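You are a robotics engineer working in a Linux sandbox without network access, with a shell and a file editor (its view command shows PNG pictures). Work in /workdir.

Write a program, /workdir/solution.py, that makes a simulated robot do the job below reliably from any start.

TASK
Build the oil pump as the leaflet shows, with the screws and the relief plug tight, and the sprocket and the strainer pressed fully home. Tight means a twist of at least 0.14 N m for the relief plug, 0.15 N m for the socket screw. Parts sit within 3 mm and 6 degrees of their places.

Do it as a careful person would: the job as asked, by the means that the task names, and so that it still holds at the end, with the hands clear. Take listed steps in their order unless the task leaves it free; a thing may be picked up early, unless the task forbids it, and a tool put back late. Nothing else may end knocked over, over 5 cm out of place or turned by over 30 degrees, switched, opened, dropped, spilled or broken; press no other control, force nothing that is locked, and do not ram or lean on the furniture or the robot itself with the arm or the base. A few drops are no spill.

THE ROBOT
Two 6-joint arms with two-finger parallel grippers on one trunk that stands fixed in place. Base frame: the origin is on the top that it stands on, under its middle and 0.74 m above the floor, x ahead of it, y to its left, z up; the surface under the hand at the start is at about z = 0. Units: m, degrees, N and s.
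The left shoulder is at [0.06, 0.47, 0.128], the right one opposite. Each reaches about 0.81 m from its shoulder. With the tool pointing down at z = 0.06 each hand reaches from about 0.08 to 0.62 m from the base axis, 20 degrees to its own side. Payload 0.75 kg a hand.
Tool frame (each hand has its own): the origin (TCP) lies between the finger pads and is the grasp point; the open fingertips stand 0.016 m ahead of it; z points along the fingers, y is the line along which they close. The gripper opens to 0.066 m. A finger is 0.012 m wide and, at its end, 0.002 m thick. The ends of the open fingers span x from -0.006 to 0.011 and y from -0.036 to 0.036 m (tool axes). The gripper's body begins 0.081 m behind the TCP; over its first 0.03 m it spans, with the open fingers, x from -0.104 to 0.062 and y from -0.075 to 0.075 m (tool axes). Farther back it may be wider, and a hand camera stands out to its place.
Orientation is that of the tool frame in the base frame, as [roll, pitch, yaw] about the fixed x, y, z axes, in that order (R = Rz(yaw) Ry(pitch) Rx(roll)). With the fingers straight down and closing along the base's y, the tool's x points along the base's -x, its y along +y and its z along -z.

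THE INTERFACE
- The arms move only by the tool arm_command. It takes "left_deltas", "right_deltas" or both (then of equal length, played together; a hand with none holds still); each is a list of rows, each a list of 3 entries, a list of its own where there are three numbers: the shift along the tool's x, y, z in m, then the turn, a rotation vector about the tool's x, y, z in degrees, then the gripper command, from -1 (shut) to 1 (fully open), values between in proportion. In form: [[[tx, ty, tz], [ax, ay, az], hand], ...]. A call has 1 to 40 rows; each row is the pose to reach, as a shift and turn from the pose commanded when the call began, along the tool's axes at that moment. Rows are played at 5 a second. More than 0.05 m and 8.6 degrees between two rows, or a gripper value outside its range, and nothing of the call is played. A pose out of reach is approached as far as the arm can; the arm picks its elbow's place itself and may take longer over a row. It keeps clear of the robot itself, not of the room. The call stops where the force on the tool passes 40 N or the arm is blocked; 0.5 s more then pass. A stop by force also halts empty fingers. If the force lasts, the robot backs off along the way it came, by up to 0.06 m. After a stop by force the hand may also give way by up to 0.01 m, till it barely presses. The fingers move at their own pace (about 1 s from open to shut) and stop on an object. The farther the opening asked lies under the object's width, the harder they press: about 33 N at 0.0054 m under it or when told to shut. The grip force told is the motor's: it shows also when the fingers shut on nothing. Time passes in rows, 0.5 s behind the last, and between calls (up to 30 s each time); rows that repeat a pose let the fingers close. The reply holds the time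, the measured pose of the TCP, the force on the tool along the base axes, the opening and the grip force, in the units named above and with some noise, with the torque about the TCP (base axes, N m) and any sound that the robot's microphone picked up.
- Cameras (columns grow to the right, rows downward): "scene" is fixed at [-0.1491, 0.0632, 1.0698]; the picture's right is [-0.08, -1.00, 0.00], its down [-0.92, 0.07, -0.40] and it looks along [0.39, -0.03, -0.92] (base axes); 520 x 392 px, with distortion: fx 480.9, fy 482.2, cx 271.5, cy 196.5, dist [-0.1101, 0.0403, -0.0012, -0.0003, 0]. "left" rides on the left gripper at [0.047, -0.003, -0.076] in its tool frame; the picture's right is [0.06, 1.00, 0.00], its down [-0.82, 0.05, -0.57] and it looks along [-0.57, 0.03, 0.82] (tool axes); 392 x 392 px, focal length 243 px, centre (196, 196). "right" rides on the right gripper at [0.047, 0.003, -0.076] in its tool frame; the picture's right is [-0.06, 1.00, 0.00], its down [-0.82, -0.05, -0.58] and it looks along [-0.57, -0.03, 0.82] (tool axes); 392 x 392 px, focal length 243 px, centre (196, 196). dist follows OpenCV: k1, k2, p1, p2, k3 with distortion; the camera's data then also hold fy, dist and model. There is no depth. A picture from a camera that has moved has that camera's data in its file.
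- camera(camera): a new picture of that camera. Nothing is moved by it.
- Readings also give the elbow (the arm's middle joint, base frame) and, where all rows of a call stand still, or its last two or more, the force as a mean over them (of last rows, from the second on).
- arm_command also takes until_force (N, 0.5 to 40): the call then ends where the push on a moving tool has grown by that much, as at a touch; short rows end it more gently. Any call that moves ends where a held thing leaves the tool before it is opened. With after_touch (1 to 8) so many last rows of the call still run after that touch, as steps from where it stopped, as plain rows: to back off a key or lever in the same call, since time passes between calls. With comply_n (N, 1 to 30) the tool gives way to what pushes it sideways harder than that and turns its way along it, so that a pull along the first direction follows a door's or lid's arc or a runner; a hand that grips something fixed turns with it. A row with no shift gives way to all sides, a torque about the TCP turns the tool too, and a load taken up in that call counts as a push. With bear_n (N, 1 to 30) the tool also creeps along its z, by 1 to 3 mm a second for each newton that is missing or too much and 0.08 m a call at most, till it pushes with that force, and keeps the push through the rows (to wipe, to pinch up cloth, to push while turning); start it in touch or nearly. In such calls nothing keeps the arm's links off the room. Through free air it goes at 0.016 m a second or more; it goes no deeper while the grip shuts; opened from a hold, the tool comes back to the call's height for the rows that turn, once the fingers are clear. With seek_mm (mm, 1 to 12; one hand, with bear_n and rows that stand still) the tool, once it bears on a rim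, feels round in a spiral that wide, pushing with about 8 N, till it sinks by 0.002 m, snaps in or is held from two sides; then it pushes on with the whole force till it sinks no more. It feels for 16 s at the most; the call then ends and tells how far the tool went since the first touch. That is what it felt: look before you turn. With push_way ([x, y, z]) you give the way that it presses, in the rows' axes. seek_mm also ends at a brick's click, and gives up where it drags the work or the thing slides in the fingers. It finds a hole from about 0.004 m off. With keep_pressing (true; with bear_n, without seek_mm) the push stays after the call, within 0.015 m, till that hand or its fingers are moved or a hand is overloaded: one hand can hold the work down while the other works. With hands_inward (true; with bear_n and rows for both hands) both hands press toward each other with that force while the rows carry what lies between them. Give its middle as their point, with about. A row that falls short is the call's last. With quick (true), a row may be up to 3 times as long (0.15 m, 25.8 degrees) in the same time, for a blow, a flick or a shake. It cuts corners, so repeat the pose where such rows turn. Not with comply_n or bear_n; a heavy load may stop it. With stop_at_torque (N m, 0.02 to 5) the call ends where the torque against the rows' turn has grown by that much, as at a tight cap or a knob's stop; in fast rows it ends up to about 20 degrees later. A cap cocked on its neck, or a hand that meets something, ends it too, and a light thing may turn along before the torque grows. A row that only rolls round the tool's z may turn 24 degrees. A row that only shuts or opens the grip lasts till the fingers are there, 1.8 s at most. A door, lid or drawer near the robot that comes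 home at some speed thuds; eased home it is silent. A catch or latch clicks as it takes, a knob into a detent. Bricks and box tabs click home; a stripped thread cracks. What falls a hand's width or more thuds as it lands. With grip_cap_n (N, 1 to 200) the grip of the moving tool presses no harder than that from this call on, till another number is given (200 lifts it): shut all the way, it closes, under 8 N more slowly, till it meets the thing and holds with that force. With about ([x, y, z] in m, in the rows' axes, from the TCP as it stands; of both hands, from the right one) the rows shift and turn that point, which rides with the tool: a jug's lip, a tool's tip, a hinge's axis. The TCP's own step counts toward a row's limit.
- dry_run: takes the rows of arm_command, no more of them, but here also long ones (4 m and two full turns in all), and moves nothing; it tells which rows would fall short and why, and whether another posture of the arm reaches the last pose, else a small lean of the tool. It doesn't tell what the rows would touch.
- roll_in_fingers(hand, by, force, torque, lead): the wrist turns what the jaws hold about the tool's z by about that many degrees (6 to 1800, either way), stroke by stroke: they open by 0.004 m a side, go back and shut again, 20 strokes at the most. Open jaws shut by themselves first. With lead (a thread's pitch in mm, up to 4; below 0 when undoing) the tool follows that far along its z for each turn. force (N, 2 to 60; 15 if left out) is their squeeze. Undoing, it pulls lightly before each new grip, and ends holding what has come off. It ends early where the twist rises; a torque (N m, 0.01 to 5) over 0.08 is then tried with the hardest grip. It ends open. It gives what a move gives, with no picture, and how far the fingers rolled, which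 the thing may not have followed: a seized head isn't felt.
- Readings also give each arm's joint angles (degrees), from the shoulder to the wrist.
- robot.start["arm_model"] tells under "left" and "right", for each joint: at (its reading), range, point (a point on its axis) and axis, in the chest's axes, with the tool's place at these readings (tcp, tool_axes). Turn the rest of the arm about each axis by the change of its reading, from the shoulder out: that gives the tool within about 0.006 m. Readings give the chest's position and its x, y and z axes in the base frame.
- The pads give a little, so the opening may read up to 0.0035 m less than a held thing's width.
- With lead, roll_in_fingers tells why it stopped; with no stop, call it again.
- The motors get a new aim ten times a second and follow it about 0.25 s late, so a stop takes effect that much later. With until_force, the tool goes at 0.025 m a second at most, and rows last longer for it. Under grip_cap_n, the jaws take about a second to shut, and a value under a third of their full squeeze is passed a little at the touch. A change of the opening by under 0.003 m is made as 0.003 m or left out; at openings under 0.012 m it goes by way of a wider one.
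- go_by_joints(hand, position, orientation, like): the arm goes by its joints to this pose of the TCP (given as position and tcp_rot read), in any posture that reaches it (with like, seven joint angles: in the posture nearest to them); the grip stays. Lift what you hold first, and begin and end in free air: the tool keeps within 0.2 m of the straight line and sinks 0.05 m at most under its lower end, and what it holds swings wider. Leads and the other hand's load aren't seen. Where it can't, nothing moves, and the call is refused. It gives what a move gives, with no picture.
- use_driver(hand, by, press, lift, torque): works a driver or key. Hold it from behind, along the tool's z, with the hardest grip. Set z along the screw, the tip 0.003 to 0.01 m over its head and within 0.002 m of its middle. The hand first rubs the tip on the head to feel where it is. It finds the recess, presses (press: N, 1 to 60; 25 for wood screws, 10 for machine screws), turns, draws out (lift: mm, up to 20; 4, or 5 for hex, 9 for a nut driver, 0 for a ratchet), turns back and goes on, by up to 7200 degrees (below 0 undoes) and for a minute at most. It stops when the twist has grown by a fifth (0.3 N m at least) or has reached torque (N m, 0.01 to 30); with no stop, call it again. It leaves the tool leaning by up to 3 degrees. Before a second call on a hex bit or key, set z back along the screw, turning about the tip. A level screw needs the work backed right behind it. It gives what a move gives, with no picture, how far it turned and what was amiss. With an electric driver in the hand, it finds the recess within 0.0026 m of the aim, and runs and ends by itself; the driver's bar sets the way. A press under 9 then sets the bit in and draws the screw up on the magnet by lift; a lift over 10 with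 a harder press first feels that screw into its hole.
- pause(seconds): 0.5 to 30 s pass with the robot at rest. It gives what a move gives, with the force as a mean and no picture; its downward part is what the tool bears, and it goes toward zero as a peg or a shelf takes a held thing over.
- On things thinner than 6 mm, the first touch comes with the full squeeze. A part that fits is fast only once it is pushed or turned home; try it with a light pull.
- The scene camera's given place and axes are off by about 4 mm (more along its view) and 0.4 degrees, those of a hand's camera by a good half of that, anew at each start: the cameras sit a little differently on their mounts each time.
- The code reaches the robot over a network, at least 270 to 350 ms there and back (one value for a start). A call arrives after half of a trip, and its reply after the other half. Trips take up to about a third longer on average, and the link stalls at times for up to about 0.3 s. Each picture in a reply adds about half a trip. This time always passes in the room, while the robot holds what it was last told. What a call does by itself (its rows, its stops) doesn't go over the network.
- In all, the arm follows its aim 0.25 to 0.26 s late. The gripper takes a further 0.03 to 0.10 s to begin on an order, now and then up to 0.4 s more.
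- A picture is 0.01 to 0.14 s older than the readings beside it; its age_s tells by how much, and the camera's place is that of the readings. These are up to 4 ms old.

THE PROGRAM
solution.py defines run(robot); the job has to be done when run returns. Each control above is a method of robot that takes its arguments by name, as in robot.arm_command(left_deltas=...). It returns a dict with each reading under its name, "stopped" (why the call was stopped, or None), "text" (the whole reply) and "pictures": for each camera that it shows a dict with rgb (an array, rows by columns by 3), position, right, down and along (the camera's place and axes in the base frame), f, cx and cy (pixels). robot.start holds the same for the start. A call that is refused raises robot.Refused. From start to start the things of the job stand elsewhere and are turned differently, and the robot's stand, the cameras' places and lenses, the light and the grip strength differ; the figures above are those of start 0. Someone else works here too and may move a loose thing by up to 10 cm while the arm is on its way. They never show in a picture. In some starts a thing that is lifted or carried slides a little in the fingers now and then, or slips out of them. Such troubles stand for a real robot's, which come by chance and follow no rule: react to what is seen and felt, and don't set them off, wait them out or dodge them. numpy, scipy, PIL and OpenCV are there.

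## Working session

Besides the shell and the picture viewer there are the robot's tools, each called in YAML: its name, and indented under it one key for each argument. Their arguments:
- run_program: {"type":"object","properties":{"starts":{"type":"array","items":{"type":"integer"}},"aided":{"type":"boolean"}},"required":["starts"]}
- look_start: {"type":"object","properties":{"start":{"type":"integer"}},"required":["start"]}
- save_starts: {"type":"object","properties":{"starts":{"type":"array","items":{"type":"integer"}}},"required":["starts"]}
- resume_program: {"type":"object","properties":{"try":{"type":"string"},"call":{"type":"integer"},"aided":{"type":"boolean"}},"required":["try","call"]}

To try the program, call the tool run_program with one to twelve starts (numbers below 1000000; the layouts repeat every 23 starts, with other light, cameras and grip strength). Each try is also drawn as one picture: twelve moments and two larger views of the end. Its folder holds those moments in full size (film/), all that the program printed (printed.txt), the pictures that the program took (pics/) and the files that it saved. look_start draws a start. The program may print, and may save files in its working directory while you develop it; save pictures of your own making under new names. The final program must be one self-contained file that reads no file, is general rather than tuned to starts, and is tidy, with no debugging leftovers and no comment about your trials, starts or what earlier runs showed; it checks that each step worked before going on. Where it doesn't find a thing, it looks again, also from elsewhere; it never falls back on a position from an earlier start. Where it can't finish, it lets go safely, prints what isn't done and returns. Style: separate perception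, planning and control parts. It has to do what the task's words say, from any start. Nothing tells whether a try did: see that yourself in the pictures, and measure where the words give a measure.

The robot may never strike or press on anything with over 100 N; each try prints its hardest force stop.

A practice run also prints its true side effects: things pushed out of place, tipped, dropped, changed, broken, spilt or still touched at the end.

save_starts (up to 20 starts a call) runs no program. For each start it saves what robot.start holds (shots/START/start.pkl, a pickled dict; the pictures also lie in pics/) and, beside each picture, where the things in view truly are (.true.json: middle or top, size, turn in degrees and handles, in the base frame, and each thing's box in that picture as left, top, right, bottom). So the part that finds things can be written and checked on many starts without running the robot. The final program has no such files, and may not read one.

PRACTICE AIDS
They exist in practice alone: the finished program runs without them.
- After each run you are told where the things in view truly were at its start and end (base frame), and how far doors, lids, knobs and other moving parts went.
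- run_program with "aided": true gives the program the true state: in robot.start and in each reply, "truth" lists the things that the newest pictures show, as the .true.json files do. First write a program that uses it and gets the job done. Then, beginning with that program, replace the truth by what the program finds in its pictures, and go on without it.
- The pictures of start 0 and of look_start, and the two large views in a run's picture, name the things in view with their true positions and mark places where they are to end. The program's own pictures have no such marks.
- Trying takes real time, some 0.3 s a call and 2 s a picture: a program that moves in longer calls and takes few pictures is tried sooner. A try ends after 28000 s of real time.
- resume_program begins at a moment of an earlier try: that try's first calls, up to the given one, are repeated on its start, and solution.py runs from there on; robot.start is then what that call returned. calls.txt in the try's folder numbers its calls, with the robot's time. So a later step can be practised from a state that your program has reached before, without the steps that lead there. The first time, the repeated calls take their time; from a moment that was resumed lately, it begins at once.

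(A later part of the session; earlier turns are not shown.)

run_program:
  starts: [45,80,69,70,71,73,75,76,78,82,84,88]
  aided: false

```text
start 45: the program ran to its end; ended at 1698 s after 852 calls; force stops 0; side effects: none; picture: runs/055_start45/film.png
truly, at the start (base frame, m): idler pin middle [0.3, 0.295, 0.023], turned -90.0 degrees; drive gear middle [0.3, 0.349, 0.05], turned -90.0 degrees; idler gear middle [0.282, 0.481, 0.012], turned -112.0 degrees; relief piston middle [0.275, -0.104, 0.015], turned -90.0 degrees; relief spring middle [0.275, -0.14, 0.015], turned -90.0 degrees; pump cover middle [0.407, 0.446, 0.014], turned -112.0 degrees; shaft seal middle [0.141, -0.193, 0.005], turned -57.0 degrees; relief plug middle [0.225, -0.178, 0.019], turned -90.0 degrees; chain sprocket middle [0.316, -0.288, 0.009], turned -73.0 degrees; oil strainer middle [0.21, 0.35, 0.044], turned -90.0 degrees; socket screw middle [0.207, -0.14, 0.018], turned -90.0 degrees; socket screw middle [0.207, -0.104, 0.018], turned -90.0 degrees; socket screw middle [0.241, -0.14, 0.018], turned -90.0 degrees; socket screw middle [0.241, -0.104, 0.018], turned -90.0 degrees; hex key middle [0.307, -0.178, 0.07], turned -90.0 degrees; leaflet middle [0.511, 0.006, 0.133], turned -82.0 degrees
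truly, at the end (base frame, m): drive gear middle [0.255, 0.111, 0.06], turned -119.0 degrees; pump cover middle [0.255, 0.095, 0.066], turned -90.0 degrees; relief plug middle [0.255, 0.017, 0.068], turned 96.0 degrees; chain sprocket middle [0.255, 0.111, 0.098], turned 144.0 degrees; oil strainer middle [0.255, 0.173, 0.078], turned -105.0 degrees; socket screw middle [0.226, 0.14, 0.056], turned -7.0 degrees; socket screw middle [0.284, 0.14, 0.056], turned 26.0 degrees; socket screw middle [0.284, 0.05, 0.056], turned 101.0 degrees; socket screw middle [0.226, 0.05, 0.056], turned 166.0 degrees; hex key middle [0.307, -0.178, 0.07], turned -90.0 degrees
The relief plug is tightened with 0.37 N m.
The screw 1 is tightened with 0.33 N m.
The screw 2 is tightened with 0.26 N m.
The screw 3 is tightened with 0.29 N m.
The screw 4 is tightened with 0.34 N m.
The oil pump is built.

start 80: the program ran to its end; ended at 2177 s after 1127 calls; force stops 0; side effects: none; picture: runs/055_start80/film.png
truly, at the start (base frame, m): idler pin middle [0.25, 0.245, 0.023], turned -90.0 degrees; drive gear middle [0.25, 0.299, 0.05], turned -90.0 degrees; idler gear middle [0.081, 0.341, 0.012], turned -53.0 degrees; pump cover middle [0.367, 0.373, 0.014], turned -126.0 degrees; shaft seal middle [0.103, -0.206, 0.005], turned -120.0 degrees; relief plug middle [0.175, -0.228, 0.019], turned -90.0 degrees; chain sprocket middle [0.245, -0.343, 0.009], turned -104.0 degrees; oil strainer middle [0.16, 0.3, 0.044], turned -90.0 degrees; hex key middle [0.257, -0.228, 0.07], turned -90.0 degrees
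truly, at the end (base frame, m): drive gear middle [0.205, 0.06, 0.06], turned -116.0 degrees; pump cover middle [0.205, 0.044, 0.066], turned -90.0 degrees; dowel middle [0.174, 0.061, 0.053], turned -1.0 degrees; relief plug middle [0.205, -0.033, 0.068], turned 153.0 degrees; chain sprocket middle [0.205, 0.061, 0.098], turned -100.0 degrees; oil strainer middle [0.205, 0.123, 0.078], turned -105.0 degrees; socket screw middle [0.176, 0.09, 0.056], turned 58.0 degrees; socket screw middle [0.234, 0.0, 0.056], turned -81.0 degrees; socket screw middle [0.176, 0.0, 0.056], turned -141.0 degrees; hex key middle [0.257, -0.226, 0.07], turned -90.0 degrees; leaflet middle [0.46, 0.018, 0.133], turned -106.0 degrees
trouble: the left arm was stopped: a pose is out of its reach
trouble: the left arm was stopped: a pose is out of its reach
trouble: the relief piston stays 1.9 mm over its place
The relief plug is tightened with 0.28 N m.
The screw 1 is tightened with 0.28 N m.
The screw 2 is tightened with 0.25 N m.
The screw 3 is tightened with 0.26 N m.
The screw 4 is tightened with 0.31 N m.
The oil pump is built.

start 69: the program ran to its end; ended at 1792 s after 912 calls; force stops 0; side effects: none; picture: runs/055_start69/film.png
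truly, at the start (base frame, m): idler pin middle [0.3, 0.295, 0.023], turned -90.0 degrees; drive gear middle [0.3, 0.349, 0.05], turned -90.0 degrees; idler gear middle [0.292, 0.488, 0.012], turned -108.0 degrees; relief piston middle [0.275, -0.104, 0.015], turned -90.0 degrees; relief spring middle [0.275, -0.14, 0.015], turned -90.0 degrees; pump cover middle [0.413, 0.411, 0.014], turned -54.0 degrees; shaft seal middle [0.222, -0.25, 0.005], turned -102.0 degrees; dowel middle [0.207, 0.29, 0.016], turned -90.0 degrees; relief plug middle [0.225, -0.178, 0.019], turned -90.0 degrees; chain sprocket middle [0.246, -0.318, 0.009], turned -109.0 degrees; oil strainer middle [0.21, 0.35, 0.044], turned -90.0 degrees; socket screw middle [0.207, -0.14, 0.018], turned -90.0 degrees; socket screw middle [0.207, -0.104, 0.018], turned -90.0 degrees; socket screw middle [0.241, -0.14, 0.018], turned -90.0 degrees; socket screw middle [0.241, -0.104, 0.018], turned -90.0 degrees; hex key middle [0.307, -0.178, 0.07], turned -90.0 degrees
truly, at the end (base frame, m): drive gear middle [0.255, 0.11, 0.06], turned -119.0 degrees; pump cover middle [0.255, 0.095, 0.066], turned -90.0 degrees; relief plug middle [0.255, 0.017, 0.068], turned 104.0 degrees; chain sprocket middle [0.255, 0.111, 0.098], turned -180.0 degrees; oil strainer middle [0.255, 0.173, 0.078], turned -105.0 degrees; socket screw middle [0.226, 0.14, 0.056], turned -8.0 degrees; socket screw middle [0.284, 0.05, 0.056], turned -52.0 degrees; socket screw middle [0.226, 0.05, 0.056], turned -148.0 degrees; hex key middle [0.307, -0.178, 0.07], turned -90.0 degrees
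The relief plug is tightened with 0.40 N m.
The screw 1 is tightened with 0.28 N m.
The screw 2 is tightened with 0.28 N m.
The screw 3 is tightened with 0.30 N m.
The screw 4 is tightened with 0.30 N m.
The oil pump is built.

start 70: the program ran to its end; ended at 1861 s after 921 calls; force stops 0; side effects: none; picture: runs/055_start70/film.png
truly, at the start (base frame, m): idler pin middle [0.3, 0.295, 0.023], turned -90.0 degrees; drive gear middle [0.3, 0.35, 0.05], turned -90.0 degrees; relief piston middle [0.275, -0.104, 0.015], turned -90.0 degrees; relief spring middle [0.275, -0.14, 0.015], turned -90.0 degrees; pump cover middle [0.349, 0.493, 0.014], turned -82.0 degrees; shaft seal middle [0.087, -0.115, 0.005], turned -97.0 degrees; relief plug middle [0.225, -0.178, 0.019], turned -90.0 degrees; chain sprocket middle [0.249, -0.295, 0.009], turned -56.0 degrees; oil strainer middle [0.21, 0.35, 0.044], turned -90.0 degrees; socket screw middle [0.207, -0.14, 0.018], turned -90.0 degrees; socket screw middle [0.207, -0.104, 0.018], turned -90.0 degrees; socket screw middle [0.241, -0.14, 0.018], turned -90.0 degrees; socket screw middle [0.241, -0.104, 0.018], turned -90.0 degrees; hex key middle [0.307, -0.178, 0.07], turned -90.0 degrees; leaflet middle [0.491, 0.159, 0.133], turned -75.0 degrees
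truly, at the end (base frame, m): drive gear middle [0.255, 0.111, 0.06], turned -119.0 degrees; pump cover middle [0.255, 0.095, 0.066], turned -90.0 degrees; relief plug middle [0.255, 0.017, 0.068], turned -164.0 degrees; chain sprocket middle [0.255, 0.111, 0.098], turned -165.0 degrees; oil strainer middle [0.255, 0.173, 0.078], turned -105.0 degrees; socket screw middle [0.226, 0.14, 0.056], turned -37.0 degrees; socket screw middle [0.284, 0.14, 0.056], turned 67.0 degrees; socket screw middle [0.284, 0.05, 0.056], turned -65.0 degrees; socket screw middle [0.226, 0.05, 0.056], turned -125.0 degrees; hex key middle [0.307, -0.178, 0.07], turned -90.0 degrees; leaflet middle [0.491, 0.159, 0.133], turned -75.0 degrees
The relief plug is tightened with 0.38 N m.
The screw 1 is tightened with 0.27 N m.
The screw 2 is tightened with 0.25 N m.
The screw 3 is tightened with 0.31 N m.
The screw 4 is tightened with 0.30 N m.
The oil pump is built.

start 71: the program ran to its end; ended at 1920 s after 919 calls; force stops 0; side effects: none; picture: runs/055_start71/film.png
truly, at the start (base frame, m): idler pin middle [0.3, 0.295, 0.023], turned -90.0 degrees; drive gear middle [0.3, 0.349, 0.05], turned -90.0 degrees; idler gear middle [0.097, 0.317, 0.012], turned -60.0 degrees; relief piston middle [0.275, -0.104, 0.015], turned -90.0 degrees; relief spring middle [0.275, -0.14, 0.015], turned -90.0 degrees; pump cover middle [0.366, 0.489, 0.014], turned -73.0 degrees; shaft seal middle [0.067, -0.157, 0.005], turned -54.0 degrees; relief plug middle [0.225, -0.178, 0.019], turned -90.0 degrees; chain sprocket middle [0.252, -0.278, 0.009], turned -72.0 degrees; oil strainer middle [0.21, 0.35, 0.044], turned -90.0 degrees; socket screw middle [0.207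, -0.14, 0.018], turned -90.0 degrees; socket screw middle [0.207, -0.104, 0.018], turned -90.0 degrees; socket screw middle [0.241, -0.14, 0.018], turned -90.0 degrees; socket screw middle [0.241, -0.104, 0.018], turned -90.0 degrees; hex key middle [0.307, -0.178, 0.07], turned -90.0 degrees; leaflet middle [0.499, 0.108, 0.133], turned -83.0 degrees
truly, at the end (base frame, m): drive gear middle [0.255, 0.111, 0.06], turned -119.0 degrees; pump cover middle [0.255, 0.095, 0.066], turned -90.0 degrees; relief plug middle [0.255, 0.017, 0.068], turned -150.0 degrees; chain sprocket middle [0.255, 0.111, 0.098], turned -155.0 degrees; oil strainer middle [0.255, 0.173, 0.078], turned -120.0 degrees; socket screw middle [0.226, 0.14, 0.056], turned -63.0 degrees; socket screw middle [0.284, 0.05, 0.056], turned 67.0 degrees; socket screw middle [0.226, 0.05, 0.056], turned -127.0 degrees; hex key middle [0.307, -0.178, 0.07], turned -90.0 degrees; leaflet middle [0.499, 0.108, 0.133], turned -83.0 degrees
The relief plug is tightened with 0.38 N m.
The screw 1 is tightened with 0.27 N m.
The screw 2 is tightened with 0.25 N m.
The screw 3 is tightened with 0.25 N m.
The screw 4 is tightened with 0.25 N m.
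The oil pump is built.

start 73: the program ran to its end; ended at 1977 s after 967 calls; force stops 2, the hardest at 40 N; side effects: none; picture: runs/055_start73/film.png
truly, at the start (base frame, m): idler pin middle [0.3, 0.295, 0.023], turned -90.0 degrees; drive gear middle [0.3, 0.349, 0.05], turned -90.0 degrees; idler gear middle [0.304, 0.412, 0.012], turned -89.0 degrees; relief piston middle [0.275, -0.104, 0.015], turned -90.0 degrees; relief spring middle [0.275, -0.14, 0.015], turned -90.0 degrees; pump cover middle [0.418, 0.444, 0.014], turned -73.0 degrees; dowel middle [0.247, 0.29, 0.016], turned -90.0 degrees; dowel middle [0.207, 0.29, 0.016], turned -90.0 degrees; relief plug middle [0.225, -0.178, 0.019], turned -90.0 degrees; chain sprocket middle [0.296, -0.305, 0.009], turned -80.0 degrees; oil strainer middle [0.21, 0.35, 0.044], turned -90.0 degrees; socket screw middle [0.207, -0.14, 0.018], turned -90.0 degrees; socket screw middle [0.207, -0.104, 0.018], turned -90.0 degrees; socket screw middle [0.241, -0.14, 0.018], turned -90.0 degrees; socket screw middle [0.241, -0.104, 0.018], turned -90.0 degrees; hex key middle [0.307, -0.178, 0.07], turned -90.0 degrees
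truly, at the end (base frame, m): drive gear middle [0.255, 0.11, 0.06], turned -121.0 degrees; pump cover middle [0.255, 0.095, 0.066], turned -90.0 degrees; relief plug middle [0.255, 0.017, 0.068], turned 63.0 degrees; chain sprocket middle [0.255, 0.111, 0.098], turned -125.0 degrees; oil strainer middle [0.255, 0.173, 0.078], turned -105.0 degrees; socket screw middle [0.226, 0.14, 0.056], turned -39.0 degrees; socket screw middle [0.284, 0.05, 0.056], turned -53.0 degrees; socket screw middle [0.226, 0.05, 0.056], turned 162.0 degrees; hex key middle [0.307, -0.178, 0.07], turned -90.0 degrees; leaflet middle [0.472, 0.058, 0.133], turned -80.0 degrees
trouble: the left arm was stopped: stopped in row 3 (left hand): the force on the tool passed its limit at 40 N (the readings are from after the stop); the commanded pose is now the measured one
The relief plug is tightened with 0.28 N m.
The screw 1 is tightened with 0.29 N m.
The screw 2 is tightened with 0.28 N m.
The screw 3 is tightened with 0.25 N m.
The screw 4 is tightened with 0.26 N m.
The oil pump is built.

start 75: the program ran to its end; ended at 820 s after 379 calls; force stops 0; side effects: none; picture: runs/055_start75/film.png
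truly, at the start (base frame, m): idler pin middle [0.3, 0.295, 0.023], turned -90.0 degrees; drive gear middle [0.3, 0.349, 0.05], turned -90.0 degrees; idler gear middle [0.189, 0.471, 0.012], turned -116.0 degrees; relief piston middle [0.275, -0.104, 0.015], turned -90.0 degrees; relief spring middle [0.275, -0.14, 0.015], turned -90.0 degrees; pump cover middle [0.294, 0.493, 0.014], turned -105.0 degrees; shaft seal middle [0.076, -0.243, 0.005], turned -107.0 degrees; relief plug middle [0.225, -0.178, 0.019], turned -90.0 degrees; chain sprocket middle [0.304, -0.313, 0.009], turned -113.0 degrees; oil strainer middle [0.21, 0.35, 0.044], turned -90.0 degrees; socket screw middle [0.207, -0.14, 0.018], turned -90.0 degrees; socket screw middle [0.207, -0.104, 0.018], turned -90.0 degrees; socket screw middle [0.241, -0.14, 0.018], turned -90.0 degrees; socket screw middle [0.241, -0.104, 0.018], turned -90.0 degrees; hex key middle [0.307, -0.178, 0.07], turned -90.0 degrees; leaflet middle [0.504, 0.2, 0.133], turned -78.0 degrees
truly, at the end (base frame, m): drive gear middle [0.255, 0.111, 0.06], turned -119.0 degrees; idler gear middle [0.255, 0.079, 0.04], turned 138.0 degrees; relief spring middle [0.275, -0.14, 0.015], turned -131.0 degrees; pump cover middle [0.294, 0.493, 0.014], turned -105.0 degrees; shaft seal middle [0.076, -0.243, 0.005], turned -107.0 degrees; relief plug middle [0.225, -0.178, 0.019], turned -90.0 degrees; chain sprocket middle [0.304, -0.313, 0.009], turned -113.0 degrees; oil strainer middle [0.21, 0.35, 0.044], turned -90.0 degrees; socket screw middle [0.207, -0.14, 0.018], turned -90.0 degrees; socket screw middle [0.207, -0.104, 0.018], turned -90.0 degrees; socket screw middle [0.241, -0.14, 0.018], turned -90.0 degrees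; socket screw middle [0.241, -0.104, 0.018], turned -90.0 degrees; hex key middle [0.307, -0.178, 0.07], turned -90.0 degrees; leaflet middle [0.504, 0.2, 0.133], turned -78.0 degrees
trouble: the relief piston stays 9.4 mm over its place
trouble: the fingers have missed the relief spring
trouble: the fingers have missed the relief spring
trouble: the fingers have missed the relief spring
trouble: the fingers have missed the relief spring
trouble: the fingers have missed the relief spring
trouble: the fingers have missed the relief spring
Not done: fit the relief spring; fit the relief plug; tighten the relief plug; fit the cover; fit the screw 1; fit the screw 2; fit the screw 3; fit the screw 4; tighten the screw 1; tighten the screw 2; tighten the screw 3; tighten the screw 4; fit the shaft seal; fit the sprocket; fit the strainer

start 76: the program ran to its end; ended at 2143 s after 1055 calls; force stops 1, the hardest at 43 N; side effects: none; picture: runs/055_start76/film.png
truly, at the start (base frame, m): idler pin middle [0.3, 0.295, 0.023], turned -90.0 degrees; drive gear middle [0.3, 0.349, 0.05], turned -90.0 degrees; idler gear middle [0.08, 0.327, 0.012], turned -55.0 degrees; relief piston middle [0.275, -0.104, 0.015], turned -90.0 degrees; relief spring middle [0.275, -0.14, 0.015], turned -90.0 degrees; pump cover middle [0.302, 0.455, 0.014], turned -98.0 degrees; shaft seal middle [0.097, -0.188, 0.005], turned -55.0 degrees; relief plug middle [0.225, -0.178, 0.019], turned -90.0 degrees; chain sprocket middle [0.167, -0.314, 0.009], turned -101.0 degrees; oil strainer middle [0.21, 0.35, 0.044], turned -90.0 degrees; socket screw middle [0.207, -0.14, 0.018], turned -90.0 degrees; socket screw middle [0.207, -0.104, 0.018], turned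 -90.0 degrees; socket screw middle [0.241, -0.14, 0.018], turned -90.0 degrees; socket screw middle [0.241, -0.104, 0.018], turned -90.0 degrees; hex key middle [0.307, -0.178, 0.07], turned -90.0 degrees; leaflet middle [0.527, 0.108, 0.133], turned -82.0 degrees
truly, at the end (base frame, m): drive gear middle [0.255, 0.111, 0.06], turned -119.0 degrees; pump cover middle [0.255, 0.095, 0.066], turned -90.0 degrees; relief plug middle [0.255, 0.017, 0.068], turned 137.0 degrees; chain sprocket middle [0.255, 0.111, 0.098], turned 35.0 degrees; oil strainer middle [0.255, 0.173, 0.078], turned -105.0 degrees; socket screw middle [0.226, 0.14, 0.056], turned 6.0 degrees; socket screw middle [0.284, 0.14, 0.056], turned 94.0 degrees; socket screw middle [0.284, 0.05, 0.056], turned 39.0 degrees; socket screw middle [0.226, 0.05, 0.056], turned 177.0 degrees; hex key middle [0.307, -0.178, 0.07], turned -90.0 degrees; leaflet middle [0.527, 0.108, 0.133], turned -82.0 degrees
trouble: the left arm was stopped: stopped in row 3 (left hand): the force on the tool passed its limit at 43 N (the readings are from after the stop); the commanded pose is now the measured one
trouble: the right arm was stopped: stopped in row 8 (right hand): the held thing left the tool; the commanded pose is now the measured one
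The relief plug is tightened with 0.30 N m.
The screw 1 is tightened with 0.27 N m.
The screw 2 is tightened with 0.27 N m.
The screw 3 is tightened with 0.26 N m.
The screw 4 is tightened with 0.29 N m.
The oil pump is built.

start 78: the program ran to its end; ended at 1998 s after 1011 calls; force stops 1, the hardest at 40 N; side effects: none; picture: runs/055_start78/film.png
truly, at the start (base frame, m): idler pin middle [0.3, 0.295, 0.023], turned -90.0 degrees; drive gear middle [0.3, 0.349, 0.05], turned -90.0 degrees; idler gear middle [0.195, 0.49, 0.012], turned -65.0 degrees; relief piston middle [0.275, -0.104, 0.015], turned -90.0 degrees; relief spring middle [0.275, -0.14, 0.015], turned -90.0 degrees; pump cover middle [0.373, 0.47, 0.014], turned -86.0 degrees; shaft seal middle [0.229, -0.233, 0.005], turned -94.0 degrees; relief plug middle [0.225, -0.178, 0.019], turned -90.0 degrees; chain sprocket middle [0.292, -0.307, 0.009], turned -117.0 degrees; oil strainer middle [0.21, 0.35, 0.044], turned -90.0 degrees; socket screw middle [0.207, -0.14, 0.018], turned -90.0 degrees; socket screw middle [0.207, -0.104, 0.018], turned -90.0 degrees; socket screw middle [0.241, -0.14, 0.018], turned -90.0 degrees; socket screw middle [0.241, -0.104, 0.018], turned -90.0 degrees; hex key middle [0.307, -0.178, 0.07], turned -90.0 degrees; leaflet middle [0.469, 0.099, 0.133], turned -83.0 degrees
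truly, at the end (base frame, m): pump cover middle [0.255, 0.094, 0.066], turned -90.0 degrees; dowel middle [0.224, 0.111, 0.053], turned -4.0 degrees; relief plug middle [0.255, 0.017, 0.068], turned -120.0 degrees; chain sprocket middle [0.255, 0.111, 0.098], turned 120.0 degrees; oil strainer middle [0.255, 0.173, 0.078], turned -105.0 degrees; socket screw middle [0.226, 0.14, 0.056], turned -67.0 degrees; socket screw middle [0.284, 0.14, 0.056], turned 88.0 degrees; socket screw middle [0.284, 0.05, 0.056], turned 42.0 degrees; socket screw middle [0.226, 0.05, 0.056], turned 176.0 degrees; hex key middle [0.307, -0.178, 0.07], turned -90.0 degrees; leaflet middle [0.469, 0.099, 0.133], turned -83.0 degrees
trouble: the right arm was stopped: stopped in row 4 (right hand): the force on the tool passed its limit at 40 N (the readings are from after the stop); the commanded pose is now the measured one
The relief plug is tightened with 0.52 N m.
The screw 1 is tightened with 0.24 N m.
The screw 2 is tightened with 0.25 N m.
The screw 3 is tightened with 0.24 N m.
The screw 4 is tightened with 0.27 N m.
The oil pump is built.

start 82: the program ran to its end; ended at 2039 s after 1024 calls; force stops 0; side effects: none; picture: runs/055_start82/film.png
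truly, at the start (base frame, m): idler pin middle [0.3, 0.295, 0.023], turned -90.0 degrees; drive gear middle [0.3, 0.349, 0.05], turned -90.0 degrees; idler gear middle [0.062, 0.328, 0.012], turned -116.0 degrees; relief piston middle [0.275, -0.104, 0.015], turned -90.0 degrees; relief spring middle [0.275, -0.14, 0.015], turned -90.0 degrees; pump cover middle [0.274, 0.481, 0.014], turned -95.0 degrees; shaft seal middle [0.117, -0.217, 0.005], turned -101.0 degrees; relief plug middle [0.225, -0.178, 0.019], turned -90.0 degrees; chain sprocket middle [0.372, -0.307, 0.009], turned -85.0 degrees; oil strainer middle [0.21, 0.35, 0.044], turned -90.0 degrees; socket screw middle [0.207, -0.14, 0.018], turned -90.0 degrees; socket screw middle [0.207, -0.104, 0.018], turned -90.0 degrees; socket screw middle [0.241, -0.14, 0.018], turned -90.0 degrees; socket screw middle [0.241, -0.104, 0.018], turned -90.0 degrees; hex key middle [0.307, -0.178, 0.07], turned -90.0 degrees; leaflet middle [0.534, 0.052, 0.133], turned -81.0 degrees
truly, at the end (base frame, m): drive gear middle [0.255, 0.11, 0.06], turned -119.0 degrees; pump cover middle [0.255, 0.094, 0.066], turned -90.0 degrees; relief plug middle [0.255, 0.017, 0.068], turned 65.0 degrees; chain sprocket middle [0.255, 0.111, 0.098], turned 170.0 degrees; oil strainer middle [0.255, 0.173, 0.078], turned -105.0 degrees; socket screw middle [0.226, 0.14, 0.056], turned -67.0 degrees; socket screw middle [0.284, 0.05, 0.056], turned -95.0 degrees; socket screw middle [0.226, 0.05, 0.056], turned 162.0 degrees; hex key middle [0.307, -0.178, 0.07], turned -90.0 degrees
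The relief plug is tightened with 0.26 N m.
The screw 1 is tightened with 0.25 N m.
The screw 2 is tightened with 0.27 N m.
The screw 3 is tightened with 0.26 N m.
The screw 4 is tightened with 0.29 N m.
The oil pump is built.

start 84: the program ran to its end; ended at 1989 s after 1034 calls; force stops 0; side effects: none; picture: runs/055_start84/film.png
truly, at the start (base frame, m): idler pin middle [0.25, 0.245, 0.023], turned -90.0 degrees; drive gear middle [0.25, 0.3, 0.05], turned -90.0 degrees; idler gear middle [0.051, 0.302, 0.012], turned -69.0 degrees; relief piston middle [0.225, -0.154, 0.015], turned -90.0 degrees; relief spring middle [0.225, -0.19, 0.015], turned -90.0 degrees; pump cover middle [0.283, 0.411, 0.014], turned -88.0 degrees; shaft seal middle [0.106, -0.321, 0.005], turned -76.0 degrees; relief plug middle [0.175, -0.228, 0.019], turned -90.0 degrees; chain sprocket middle [0.21, -0.361, 0.009], turned -95.0 degrees; oil strainer middle [0.16, 0.3, 0.044], turned -90.0 degrees; socket screw middle [0.157, -0.19, 0.018], turned -90.0 degrees; socket screw middle [0.157, -0.154, 0.018], turned -90.0 degrees; socket screw middle [0.191, -0.19, 0.018], turned -90.0 degrees; socket screw middle [0.191, -0.154, 0.018], turned -90.0 degrees; hex key middle [0.257, -0.228, 0.07], turned -90.0 degrees; leaflet middle [0.405, 0.043, 0.133], turned -92.0 degrees
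truly, at the end (base frame, m): drive gear middle [0.205, 0.061, 0.06], turned -120.0 degrees; pump cover middle [0.205, 0.044, 0.066], turned -90.0 degrees; relief plug middle [0.205, -0.033, 0.068], turned 136.0 degrees; chain sprocket middle [0.205, 0.061, 0.098], turned 110.0 degrees; oil strainer middle [0.205, 0.123, 0.078], turned -90.0 degrees; socket screw middle [0.176, 0.09, 0.056], turned 109.0 degrees; socket screw middle [0.234, 0.0, 0.056], turned -49.0 degrees; socket screw middle [0.176, 0.0, 0.056], turned -140.0 degrees; hex key middle [0.257, -0.228, 0.07], turned -90.0 degrees; leaflet middle [0.405, 0.043, 0.133], turned -92.0 degrees
The relief plug is tightened with 0.41 N m.
The screw 1 is tightened with 0.30 N m.
The screw 2 is tightened with 0.26 N m.
The screw 3 is tightened with 0.31 N m.
The screw 4 is tightened with 0.24 N m.
The oil pump is built.

start 88: the program ran to its end; ended at 1199 s after 613 calls; force stops 0; side effects: none; picture: runs/055_start88/film.png
truly, at the start (base frame, m): idler pin middle [0.3, 0.295, 0.023], turned -90.0 degrees; drive gear middle [0.3, 0.349, 0.05], turned -90.0 degrees; idler gear middle [0.213, 0.431, 0.012], turned -76.0 degrees; relief piston middle [0.275, -0.104, 0.015], turned -90.0 degrees; relief spring middle [0.275, -0.14, 0.015], turned -90.0 degrees; pump cover middle [0.318, 0.508, 0.014], turned -69.0 degrees; shaft seal middle [0.112, -0.218, 0.005], turned -99.0 degrees; relief plug middle [0.225, -0.178, 0.019], turned -90.0 degrees; chain sprocket middle [0.303, -0.288, 0.009], turned -94.0 degrees; oil strainer middle [0.21, 0.35, 0.044], turned -90.0 degrees; socket screw middle [0.207, -0.14, 0.018], turned -90.0 degrees; socket screw middle [0.207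, -0.104, 0.018], turned -90.0 degrees; socket screw middle [0.241, -0.14, 0.018], turned -90.0 degrees; socket screw middle [0.241, -0.104, 0.018], turned -90.0 degrees; hex key middle [0.307, -0.178, 0.07], turned -90.0 degrees; leaflet middle [0.512, 0.116, 0.133], turned -97.0 degrees
truly, at the end (base frame, m): idler pin middle [0.248, 0.078, 0.034], turned -156.0 degrees; drive gear middle [0.255, 0.111, 0.06], turned -103.0 degrees; idler gear middle [0.255, 0.079, 0.051], turned 163.0 degrees; relief piston middle [0.275, -0.104, 0.015], turned -90.0 degrees; relief spring middle [0.275, -0.14, 0.015], turned -90.0 degrees; pump cover middle [0.318, 0.508, 0.014], turned -69.0 degrees; shaft seal middle [0.112, -0.218, 0.005], turned -99.0 degrees; relief plug middle [0.225, -0.178, 0.019], turned -90.0 degrees; chain sprocket middle [0.303, -0.288, 0.009], turned -94.0 degrees; oil strainer middle [0.21, 0.35, 0.044], turned -90.0 degrees; socket screw middle [0.207, -0.14, 0.018], turned -90.0 degrees; socket screw middle [0.207, -0.104, 0.018], turned -90.0 degrees; socket screw middle [0.241, -0.14, 0.018], turned -90.0 degrees; socket screw middle [0.241, -0.104, 0.018], turned -90.0 degrees; hex key middle [0.307, -0.178, 0.07], turned -90.0 degrees; leaflet middle [0.512, 0.116, 0.133], turned -97.0 degrees
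trouble: the drive gear sticks
trouble: the drive gear stays 16.0 mm over its place
trouble: the drive gear stays 15.7 mm over its place
trouble: the drive gear stays 7.1 mm over its place
trouble: the drive gear stays 8.8 mm over its place
trouble: the idler gear stays 12.6 mm over its place
trouble: the idler gear stays 12.6 mm over its place
trouble: the idler gear stays 12.7 mm over its place
trouble: the idler gear stays 12.9 mm over its place
trouble: the idler gear stays 12.5 mm over its place
trouble: the idler gear stays 12.5 mm over its place
Not done: fit the idler gear; fit the dowel 1; fit the dowel 2; fit the relief piston; fit the relief spring; fit the relief plug; tighten the relief plug; fit the cover; fit the screw 1; fit the screw 2; fit the screw 3; fit the screw 4; tighten the screw 1; tighten the screw 2; tighten the screw 3; tighten the screw 4; fit the shaft seal; fit the sprocket; fit the strainer
```

```bash
cd /workdir; ls runs/055_start75/pics | wc -l; ls runs/055_start75/pics | tail -40 | tr '\n' ' '; tail -70 runs/055_start75/calls.txt | cut -c1-170
```

```text
166
350_right.json 350_right.png 352_right.json 352_right.png 361_right.json 361_right.png 363_right.json 363_right.png 366_right.json 366_right.png 368_right.json 368_right.png 372_right.json 372_right.png 374_right.json 374_right.png 382_right.json 382_right.png 384_right.json 384_right.png 388_right.json 388_right.png 390_right.json 390_right.png 393_left.json 393_left.png 395_left.json 395_left.png 409_right.json 409_right.png 411_right.json 411_right.png 414_right.json 414_right.png 417_right.json 417_right.png 420_right.json 420_right.png 422_right.json 422_right.png 310 627.6 s arm_command
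311 628.6 s go_by_joints
312 630.0 s arm_command
313 634.1 s arm_command
314 637.3 s arm_command
315 637.6 s camera
316 643.0 s arm_command
317 643.5 s camera
318 650.8 s arm_command
319 655.0 s arm_command
320 655.3 s camera
321 657.6 s arm_command
322 657.9 s camera
323 668.0 s arm_command
324 672.3 s arm_command
325 672.6 s camera
326 675.2 s arm_command
327 675.5 s camera
328 677.8 s arm_command
329 679.4 s arm_command
330 682.0 s arm_command
331 683.0 s go_by_joints
332 684.5 s arm_command
333 688.6 s arm_command
334 692.6 s arm_command
335 692.9 s camera
336 698.4 s arm_command
337 698.7 s camera
338 706.0 s arm_command
339 710.2 s arm_command
340 710.6 s camera
341 712.9 s arm_command
342 713.2 s camera
343 724.1 s arm_command
344 731.3 s arm_command
345 731.6 s camera
346 734.2 s arm_command
347 734.6 s camera
348 736.5 s arm_command
349 738.6 s arm_command
350 740.2 s arm_command
351 742.1 s arm_command
352 743.7 s arm_command
353 745.4 s arm_command
354 747.8 s arm_command
355 748.8 s go_by_joints
356 750.2 s arm_command
357 753.9 s arm_command
358 759.9 s arm_command
359 763.5 s arm_command
360 763.8 s camera
361 769.3 s arm_command
362 769.6 s camera
363 777.0 s arm_command
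364 781.2 s arm_command
365 781.5 s camera
366 783.8 s arm_command
367 784.2 s camera
368 794.3 s arm_command
369 799.1 s arm_command
370 799.4 s camera
371 802.1 s arm_command
372 802.4 s camera
373 804.6 s arm_command
374 806.2 s arm_command
375 808.7 s arm_command
376 809.7 s go_by_joints
377 811.1 s arm_command
378 815.2 s arm_command
379 820.0 s arm_command
```

```bash
cd /workdir && cat src/80_hand.py
```

```text
# ---------------------------------------------------------------------------------------------------------
# Control: what one hand can do
# ---------------------------------------------------------------------------------------------------------

class Hand:
    """One arm with its camera, and the part that it holds."""

    def __init__(self, robot, side, bench):
        self.arm, self.bench, self.side = Arm(robot, side), bench, side
        self.eye, self.planner = Eye(robot, self.arm), Planner(self.arm, bench)
        self.held = self.grasp = self.plan = None

    def look(self, *loose, without=None):
        """Finds where the hand truly is, and where the given things are."""
        self.check_hold()
        view, bench = self.eye.shoot(), self.bench
        things = [t for t in bench.landmarks() if t not in loose and t is not without] + list(loose)
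        blockers = [bench.key] + [p for p in bench.standing() if p not in things]
        if self.held:
            blockers.append(Thing("held", self.held.shape, self.arm.tool() @ self.grasp))
        before = self.arm.tool()  #DEV
        fit = self.eye.fix(view, things, loose, blockers)
        dev_look(self, fit, before, things, loose)  #DEV
        return view, fit

    def grips(self, width):
        return abs(self.arm.opening - width) < 4

    def check_hold(self):
        if self.held and not self.grips(self.plan.width):
            raise Trouble(f"the {self.held.name} has slipped out of the fingers")

    def travel(self, goal, opening=None):
        if opening:
            self.arm.asked_opening = min(opening, Arm.FULL_OPENING)
        load = apply(self.grasp, self.held.shape.corners()[::3]) if self.held else np.zeros((0, 3))
        self.arm.follow(*self.planner.route(goal, load))

    def go_to_see(self, point, distance, yaw):
        """Brings the camera before a point; tells whether there is a way to."""
        viewpoint = self.planner.view(point, self.eye.mount, distance, yaw)
        if viewpoint is not None:
            self.travel(viewpoint, Arm.FULL_OPENING)
        return viewpoint is not None

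    def rise(self, height, stride=12.0, free=True):
        self.arm.move(shifted(self.arm.tool(), UP * height), stride, free)

    def back_off(self):
        """Gets clear after a trouble, and notes a part that is gone from the fingers."""
        arm, part = self.arm, self.held
        arm.relax()
        if not (part and self.grips(self.plan.width)) and arm.asked_opening == 0:
            arm.grip(arm.opening + 8)
        tool = arm.tool()
        way_up = [joints for z, joints in self.planner.column(tool, arm.joints) if z < min(tool[2, 3] + 90, 200)]
        if part and arm.asked_opening:
            self.lose()
        if way_up[1:]:
            arm.follow(way_up[1:], stride=8.0, free=False)

    def lose(self):
        """Notes where a part that has left the fingers is to be expected."""
        part, bench = self.held, self.bench
        self.let_go(LOST)
        foot = apply(inverse(bench.place_of(part, part.mouths[0])), part.pose[:3, 3])
        if np.hypot(*foot[:2]) < (6 if part.lead else 2) and foot[2] < 0:
            self.note_placed(part)
        else:
            part.pose = flat_pose(*apply(part.pose, part.middle)[:2])

    # Finding parts

    def scan(self, part, around, reach):
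        """Looks for an upright part near a place, and notes the others that show; tells whether it is there."""
        view, bench = self.look()[0], self.bench
        camera, area = self.eye.camera()[0], around[:2] + np.outer((-1, 1), (reach, reach))
        seen = False
        for other in bench.loose():
            found = spot(view, camera, other.shape, area, other.symmetry, bench.fixtures(), 3)
            dev_scan(other, found, other is part)  #DEV
            if found and found[0][0] > (0.45 if other is part else 0.65):
                other.pose = nearest_look_alike(found[0][1], other.pose, other.symmetry)
                seen |= other is part
        return seen

    def sight(self, search, point, distance, turns):
        for turn in turns:
            if self.go_to_see(point, distance, self.planner.bearing_of(point) + turn):
                search.add(self.look()[0], self.eye.camera()[0])
        return len(search.plain_views)

    def hunt(self, part, around):
        """Looks round a place for a part that may lie any way, then closely at what may be it; tells whether it is."""
        search, before = Search(self.bench, part), part.pose
        rough = search.poses_near(around, 150, 2.2) if self.sight(search, around, 230, (0,)) else []
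        middles = np.array([apply(T, part.middle) for score, T in rough if score > 0.4]).reshape(-1, 3)
        for index in best_apart(middles, -np.arange(len(middles)), 25, 2):
            search, part.pose = Search(self.bench, part), rough[index][1]
            if self.sight(search, middles[index], 150, (-50, 50, 0)) > 1:
                score, T = search.poses_near(middles[index], 24, 1.5, leaning=True)[0]
                dev_hunt(self, part, search, rough[index], score, T)  #DEV
                if score > 0.55:
                    part.pose, part.where = search.right_way_round(T), ASTRAY
                    return True
        part.pose = before
        return False

    def refine(self, part):
        """Looks again at an upright part that is about to be taken; tells whether it is still there."""
        part.information = information_of([4, 4, 0.2, 0.1, 0.1, 3])
        fit = self.look(part)[1]
        if fit and fit.share(part) > 0.4:
            part.pose = fit.pose_of(part)
        return fit and fit.share(part) > 0.4

    # Taking parts and putting them down

    @staticmethod
    def overhang(T, part, tool):
        """How far a part at this pose reaches up over the fingertips."""
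        return apply(T, part.shape.corners())[:, 2].max() - apply(tool, FINGERTIP)[2]

    def pick(self, part, plan):
        """Takes a part as planned; gives False if it isn't where it was."""
        arm, planned, hold = self.arm, part.pose, plan.hold
        over = self.overhang(part.pose, part, part.pose @ hold)
        self.travel(shifted(part.pose @ hold, UP * (over + 40)), plan.width + plan.spare)
        if part.where != LOOSE:
            self.look()
        elif not self.scan(part, part.pose[:3, 3], 110) or np.abs(difference(part.pose, planned)).max() > 12:
            return False
        arm.move(shifted(part.pose @ hold, UP * (over + 4)))
        if part.where not in (LOOSE, ASTRAY) or tilt_of(part.pose) > 3:
            self.look()
        elif not self.refine(part) and part.where == LOOSE:
            return False
        if arm.line_up(shifted(part.pose @ hold, UP * over), FINGERTIP, (1, 7), 2.0, 2.0) > 4:
            raise Trouble(f"the fingers don't get over the {part.name}")
        arm.move(shifted(part.pose @ hold, UP * 0.3), 6.0, free=part.where != ASTRAY)
        if arm.line_up(part.pose @ hold, FINGERTIP, (-0.7, 0.9 if plan.turn is not None else 2.5), 0.7, 1.0, 5) > 3:
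            raise Trouble(f"the fingers don't get round the {part.name}")
        self.close_on(part, plan)
        return True

    def close_on(self, part, plan):
        """Shuts the fingers on a part and lifts it clear."""
        arm = self.arm
        before = inverse(arm.tool()) @ part.pose  #DEV
        arm.grip(0, grip_cap_n=part.squeeze)
        log("  gripped", part.name, arm.opening, "moved", difference(inverse(arm.tool()) @ part.pose, before))  #DEV
        if not self.grips(plan.width):
            raise Trouble(f"the fingers have missed the {part.name}")
        self.grasp = inverse(arm.tool()) @ part.pose
        self.grasp[1, 3] -= apply(self.grasp, apply(plan.hold, FINGERTIP))[1]
        depth = part.mouths[0] - part.pose[2, 3] if part.where == STUCK else 0
        self.held, self.plan, part.where = part, plan, HELD
        arm.relax()
        self.expect_new_load()
        self.rise(16 + max(depth - 10, 0), 5.0, free=False)
        self.rise(25)
        dev_lifted(self)  #DEV

    def expect_new_load(self):
        self.arm.friction.expect_change(0.1)
        self.arm.calibration.expect_change()

    def let_go(self, where):
        part, self.held = self.held, None
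        part.pose, part.where = self.arm.tool() @ self.grasp, where
        self.expect_new_load()

    def release(self, where, spare):
        """Opens the fingers and rises clear of the part."""
        part = self.held
        self.check_hold()
        self.let_go(where)
        self.arm.grip(self.arm.opening + spare)
        self.rise(self.overhang(part.pose, part, self.arm.tool()) + 30, 8.0)

    def put_down(self):
        """Sets the held part down on a free spot of the bench."""
        part, arm, tilt = self.held, self.arm, self.plan.tilt
        cost, tool = self.planner.free_spot(part, self.grasp, self.plan.width, tilt)
        if not np.isfinite(cost):
            raise Trouble(f"there is no room to put the {part.name} down")
        self.travel(shifted(tool, UP * 25))
        self.look()
        arm.move(shifted(tool, UP * 7), 6.0)
        arm.line_up(tool, FINGERTIP, (5, 9), 2.0, 2.0, 3)
        arm.press_on(shifted(tool, -2 * UP), 1, apply(self.grasp, part.middle))
        dev_down(self, tool)  #DEV
        arm.ease()
        self.release(LOST if part.seat or tilt % 180 else LOOSE, SPARE_OPENING)
        part.pose = flat_pose(*apply(part.pose, part.middle)[:2], 0, yaw_of(part.pose))

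    # Fitting a held part

    def check_grasp(self, view):
        """Refines the part's place in the fingers; a large part shows also whether it has slid down in them."""
        part, options = self.held, []
        to_hold = lever(self.grasp[:3, :3] @ part.hold)
        information = to_hold.T @ information_of([0.6, 0.15, 0.4, 0.5, 0.7, 3.0 if part.period else 0.3]) @ to_hold
        for slide in (0, 2.5, 5, 7.5):
            thing = Thing(part.name, part.shape, self.grasp @ pose(-slide * UP))
            thing.information = information
            fit = Fit(view, self.eye.mount, [thing], None, [thing]).run((5, 4, 3, 2, 2) if slide else (8, 6, 4, 3, 2, 2))
            if not slide or fit.count() > 45:
                options.append((fit.count() - (6 + 2 * slide if slide else 0), fit, thing))
        _, fit, thing = max(options, key=lambda option: option[0])
        dev_grasp(self, fit, thing)  #DEV
        if fit.share() > 0.45 and fit.count() > 12:
            self.grasp = fit.pose_of(thing)

    def depth_under(self, height):
        return height - apply(inverse(self.bench.body.pose), (self.arm.tool() @ self.grasp)[:3, 3])[2]

    def tool_for(self, height):
        return self.bench.place_of(self.held, height, self.plan.turn) @ inverse(self.grasp)

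    def insert(self):
        """Carries the held part to its place, brings it in and lets go."""
        part = self.held
        self.arm.sounds.clear()
        self.travel(self.tool_for(part.mouths[0] + 25))
        self.check_grasp(self.look()[0])
        for mouth in part.mouths:
            self.enter(mouth)
        self.lower()
        self.release(PLACED, 7)
        self.note_placed(part)

    def note_placed(self, part):
        turn = self.bench.turn_of(part.pose)
        part.pose, part.where = self.bench.place_of(part, part.let_go if part.lead else part.home, turn), PLACED

    def enter(self, mouth):
        """Brings the part's foot in at a mouth: past the chamfer if that is the shaft's, just onto it if a thread's."""
        arm, part = self.arm, self.held
        depth = 4.2 if mouth == SHAFT_TOP else 2.2
        for attempt in range(4):
            if mouth == part.mouths[0] or attempt:
                arm.move(self.tool_for(mouth + 3), 6.0, free=not attempt)
            else:
                arm.sink(self.tool_for(mouth + 3))
            view = self.look()[0]
            if mouth == part.mouths[0]:
                self.check_grasp(view)
            if self.depth_under(mouth) < -12:
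                break
            foot = apply(self.grasp, (*part.hold[:2], 0))
            for _ in range(3):
                if arm.line_up(self.tool_for(mouth), foot, (1.2, 4), 0.35, 0.5 if part.period else 3.0) < 1.1:
                    break
            at_thread = mouth - part.let_go < depth
            arm.dip(foot, (3.0 if at_thread else max(5.5, depth + 2.5)) - self.depth_under(mouth))
            dev_depth(self, "dipped", mouth)  #DEV
            if at_thread:
                return
            if abs(self.depth_under(mouth) - 0.3) > 0.9 and self.depth_under(mouth) < depth:
                arm.dip(foot, max(7.0, depth + 4) - self.depth_under(mouth))
                dev_depth(self, "dipped again", mouth)  #DEV
            if self.depth_under(mouth) < depth:
                arm.bear(6, seek=3)
                dev_depth(self, "sought", mouth)  #DEV
            if self.depth_under(mouth) >= depth:
                return
        raise Trouble(f"the {part.name} doesn't go in")

    def lower(self):
        """Takes a part that has entered down to where it is let go; a thread is set on with a light push."""
        arm, part = self.arm, self.held
        target, foot = self.tool_for(part.let_go), self.grasp[:3, 3]
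        arm.sink(target)
        dev_depth(self, "lowered", part.let_go)  #DEV
        for force in (4, 8, 13, 18, 22) if part.push else (4, 8):
            if -self.depth_under(part.let_go) < (0.3 if part.push or part.lead else 1.5) or arm.has_heard("snap"):
                break
            arm.press_on(target, force, foot)
            dev_depth(self, f"pressed {force}", part.let_go)  #DEV
        arm.ease()
        if self.depth_under(part.mouths[-1] - 3 if part.push else part.let_go + 7.5) < 0:
            raise Trouble(f"the {part.name} sticks")

    # Checking a part in its place

    def measure(self, part):
        """How much higher than expected a part shows in its place, or None if it doesn't show; notes its turn."""
        view, bench, fits = self.look(without=part)[0], self.bench, []
        camera, others = self.eye.camera()[0], [t for t in bench.landmarks() if t is not part]
        for rise in np.arange(0, part.mouths[0] + 3 - part.pose[2, 3], 4):
            thing = Thing(part.name, part.shape, shifted(part.pose, UP * rise), (0.3, 0.3, 2.0, 0.3, 0.3, 4.0))
            fit = Fit(view, camera, [thing], None, [thing], others).run((5, 3, 2, 2))
            fits.append((fit.count() / max(fit.expected[part.name], 25), fit.pose_of(thing)))
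        share, seen = max(fits, key=lambda item: item[0])
        log("  measured", part.name, [(round(s, 2), round(float(T[2, 3] - part.pose[2, 3]), 1)) for s, T in fits][:8], truth_of(part, seen))  #DEV
        if share < 0.45:
            return None
        part.pose = flat_pose(*part.pose[:3, 3], yaw_of(seen))
        return seen[2, 3] - part.pose[2, 3]

    def press_home(self, part, rise):
        """Presses a part that stands too high by about the rise; gives how far above their end the fingertips stay."""
        arm, (opening, height) = self.arm, part.pressed_at
        point = apply(self.bench.place_of(part, height, self.bench.turn_of(part.pose)), (*part.hold[:2], 0))
        tool = self.planner.upright_over(point, opening, part)
        rise = max(part.home + part.height + rise - height, 0)
        self.travel(shifted(tool, UP * (rise + 30)))
        arm.grip(opening, grip_cap_n=200)
        self.look(without=part)
        arm.move(shifted(tool, UP * (rise + 8)), 6.0)
        arm.line_up(shifted(tool, UP * rise), FINGERTIP, (5, 9), 0.6, 3.0, 5)
        arm.sounds.clear()
        for force in (6, 14, 22, 27, 31, 35) if part.push else (5,):
            arm.press_on(tool, force, FINGERTIP)
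            log("  tips", force, difference(arm.tool(), tool), "F", arm.force, arm.has_heard("snap"))  #DEV
            left = arm.tool()[2, 3] - tool[2, 3]
            if arm.has_heard("snap") or left < (1.0 if force >= part.push else -3):
                break
        arm.ease()
        arm.move(shifted(tool, UP * (rise + 30)), 8.0)
        return left


class Turner:
    """Runs a threaded part down and tightens it with the fingers of one hand."""

    def __init__(self, hand, part, spare=4.5):
        self.hand, self.arm, self.bench, self.part = hand, hand.arm, hand.bench, part
        self.opening = part.width * (1.16 if part.grasp_period else 1) + spare
        self.first, self.room = hand.planner.stroke(part, self.grip_point(part.home), self.opening)

    def grip_point(self, height):
        return self.bench.place_of(self.part, max(height, self.part.home) + self.part.turned_at)[:3, 3]

    def stroke(self):
        """The tool's pose at the start of a stroke, with the fingers on flats if there are any, and its angle."""
        part, period = self.part, self.part.grasp_period
        start = pose(self.grip_point(part.pose[2, 3] - 0.5) + FINGERTIP, self.first[:3, :3])
        if not period:
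            return start, self.room
        ahead = (yaw_of(start @ pose(R=pointing_down(0))) + 90 - yaw_of(part.pose) + 5) % period - 5
        return start @ flat_pose(0, 0, 0, ahead), (self.room - ahead) // period * period

    def come_down(self, start, over=13.0):
        """Goes up clear of the head, turns back there, and comes down round it."""
        hand, arm = self.hand, self.arm
        arm.grip(self.opening)
        if arm.tool()[2, 3] < start[2, 3] + over - 3:
            hand.rise(start[2, 3] + over + 1 - arm.tool()[2, 3], 6.0, free=False)
        arm.follow([hand.planner.joints_at(shifted(start, UP * over))])
        hand.look()
        arm.move(start, 6.0)

    def take_head(self, start, afresh):
        for _ in range(3):
            if afresh:
                self.come_down(start)
            if self.arm.line_up(start, FINGERTIP, (-0.5, 0.5), 0.7, 3.0, 5) < 2:
                self.arm.grip(0, grip_cap_n=200)
                if self.hand.grips(self.part.width):
                    return
            afresh = True
        raise Trouble(f"the fingers don't get hold of the {self.part.name}")

    def hover(self):
        self.hand.travel(shifted(self.stroke()[0], UP * 45), self.opening)

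    def straighten(self, crosswise):
        """Pinches the head and rocks it under a light push, so that a part that leans finds its thread.

        Tells whether the head is there.
        """
        hand, arm, part, pivot = self.hand, self.arm, self.part, pose(FINGERTIP + 11 * UP)
        turn, rise = min((part.grasp_period or 90) * crosswise, self.room), UP * (part.let_go - part.pose[2, 3])
        tool = shifted(self.stroke()[0] @ flat_pose(0, 0, 0, turn), rise - 5 * UP)
        self.hover()
        self.come_down(tool, 19)
        arm.grip(0, grip_cap_n=15)
        if there := hand.grips(part.width):
            part.pose = shifted(part.pose, rise)
            with contextlib.suppress(Trouble):  # a head that is held by its edge may leave the fingers
                for lean in (0, 7, 15, 5, -5, -15, -6, 0):
                    arm.press(shifted(tool @ pivot @ pose(R=rotation((0, lean, 0))) @ inverse(pivot), -UP), 2, FINGERTIP)
                    log("  rocked", lean, arm.opening, truth_of(part, part.pose))  #DEV
                arm.ease()
        arm.grip(self.opening)
        hand.rise(45)
        return there

    def wind_up(self, room):
        """Turns on in small steps till the part is well over tight; gives the twist that it has borne."""
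        arm, twists, best, gripped = self.arm, [0.0], 0.0, self.arm.tool()
        for _ in range(int(min(room, 70) / 4.5)):
            walked = np.linalg.norm(difference(arm.tool(), gripped)[:2])
            if best > self.part.tight + 0.1 or walked > 4 or not arm.roll(4.5):
                break
            twists.append(arm.twist)
            best = max(best, np.mean(twists[-2:]))
        log("     wound", np.array(twists[1:]), "open", arm.opening, "walked", (inverse(arm.tool()) @ gripped)[:3, 3])  #DEV
        arm.relax()
        return best

    def run(self):
        """Gives the twist that the part is tightened with."""
        hand, arm, part, twists = self.hand, self.arm, self.part, [0.0]
        self.hover()
        hand.look()
        seated, afresh = part.pose[2, 3] <= part.home, True
        for _ in range(int(360 * ((part.pose[2, 3] - part.home) / part.lead + 3) / max(self.room - 60, 60)) + 6):
            start, span = self.stroke()
            self.take_head(start @ flat_pose(-2 * (seated and not part.grasp_period), 0), afresh)
            before = arm.joints @ arm.chain.clockwise
            if seated:
                twists.append(self.wind_up(span))
                seated, afresh = max(twists) > 0.12, True
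            else:
                seated = afresh = not arm.roll(span, stop_at_torque=0.1)
            turned = arm.joints @ arm.chain.clockwise - before
            height = max(part.pose[2, 3] - turned / 360 * part.lead, part.home)
            part.pose = self.bench.place_of(part, height, self.bench.turn_of(part.pose) - turned)
            log("  stroke", turned, "open", arm.opening, "twist", arm.twist, "z", height)  #DEV
            arm.grip(self.opening)
            if max(twists) > part.tight + 0.1 - 0.012 * np.sum(np.array(twists) > 0.12) or len(twists) > 6:
                break
            if not afresh:
                arm.roll(-turned)
                log("  back", arm.twist)  #DEV
        hand.rise(45)
        return max(twists)
```

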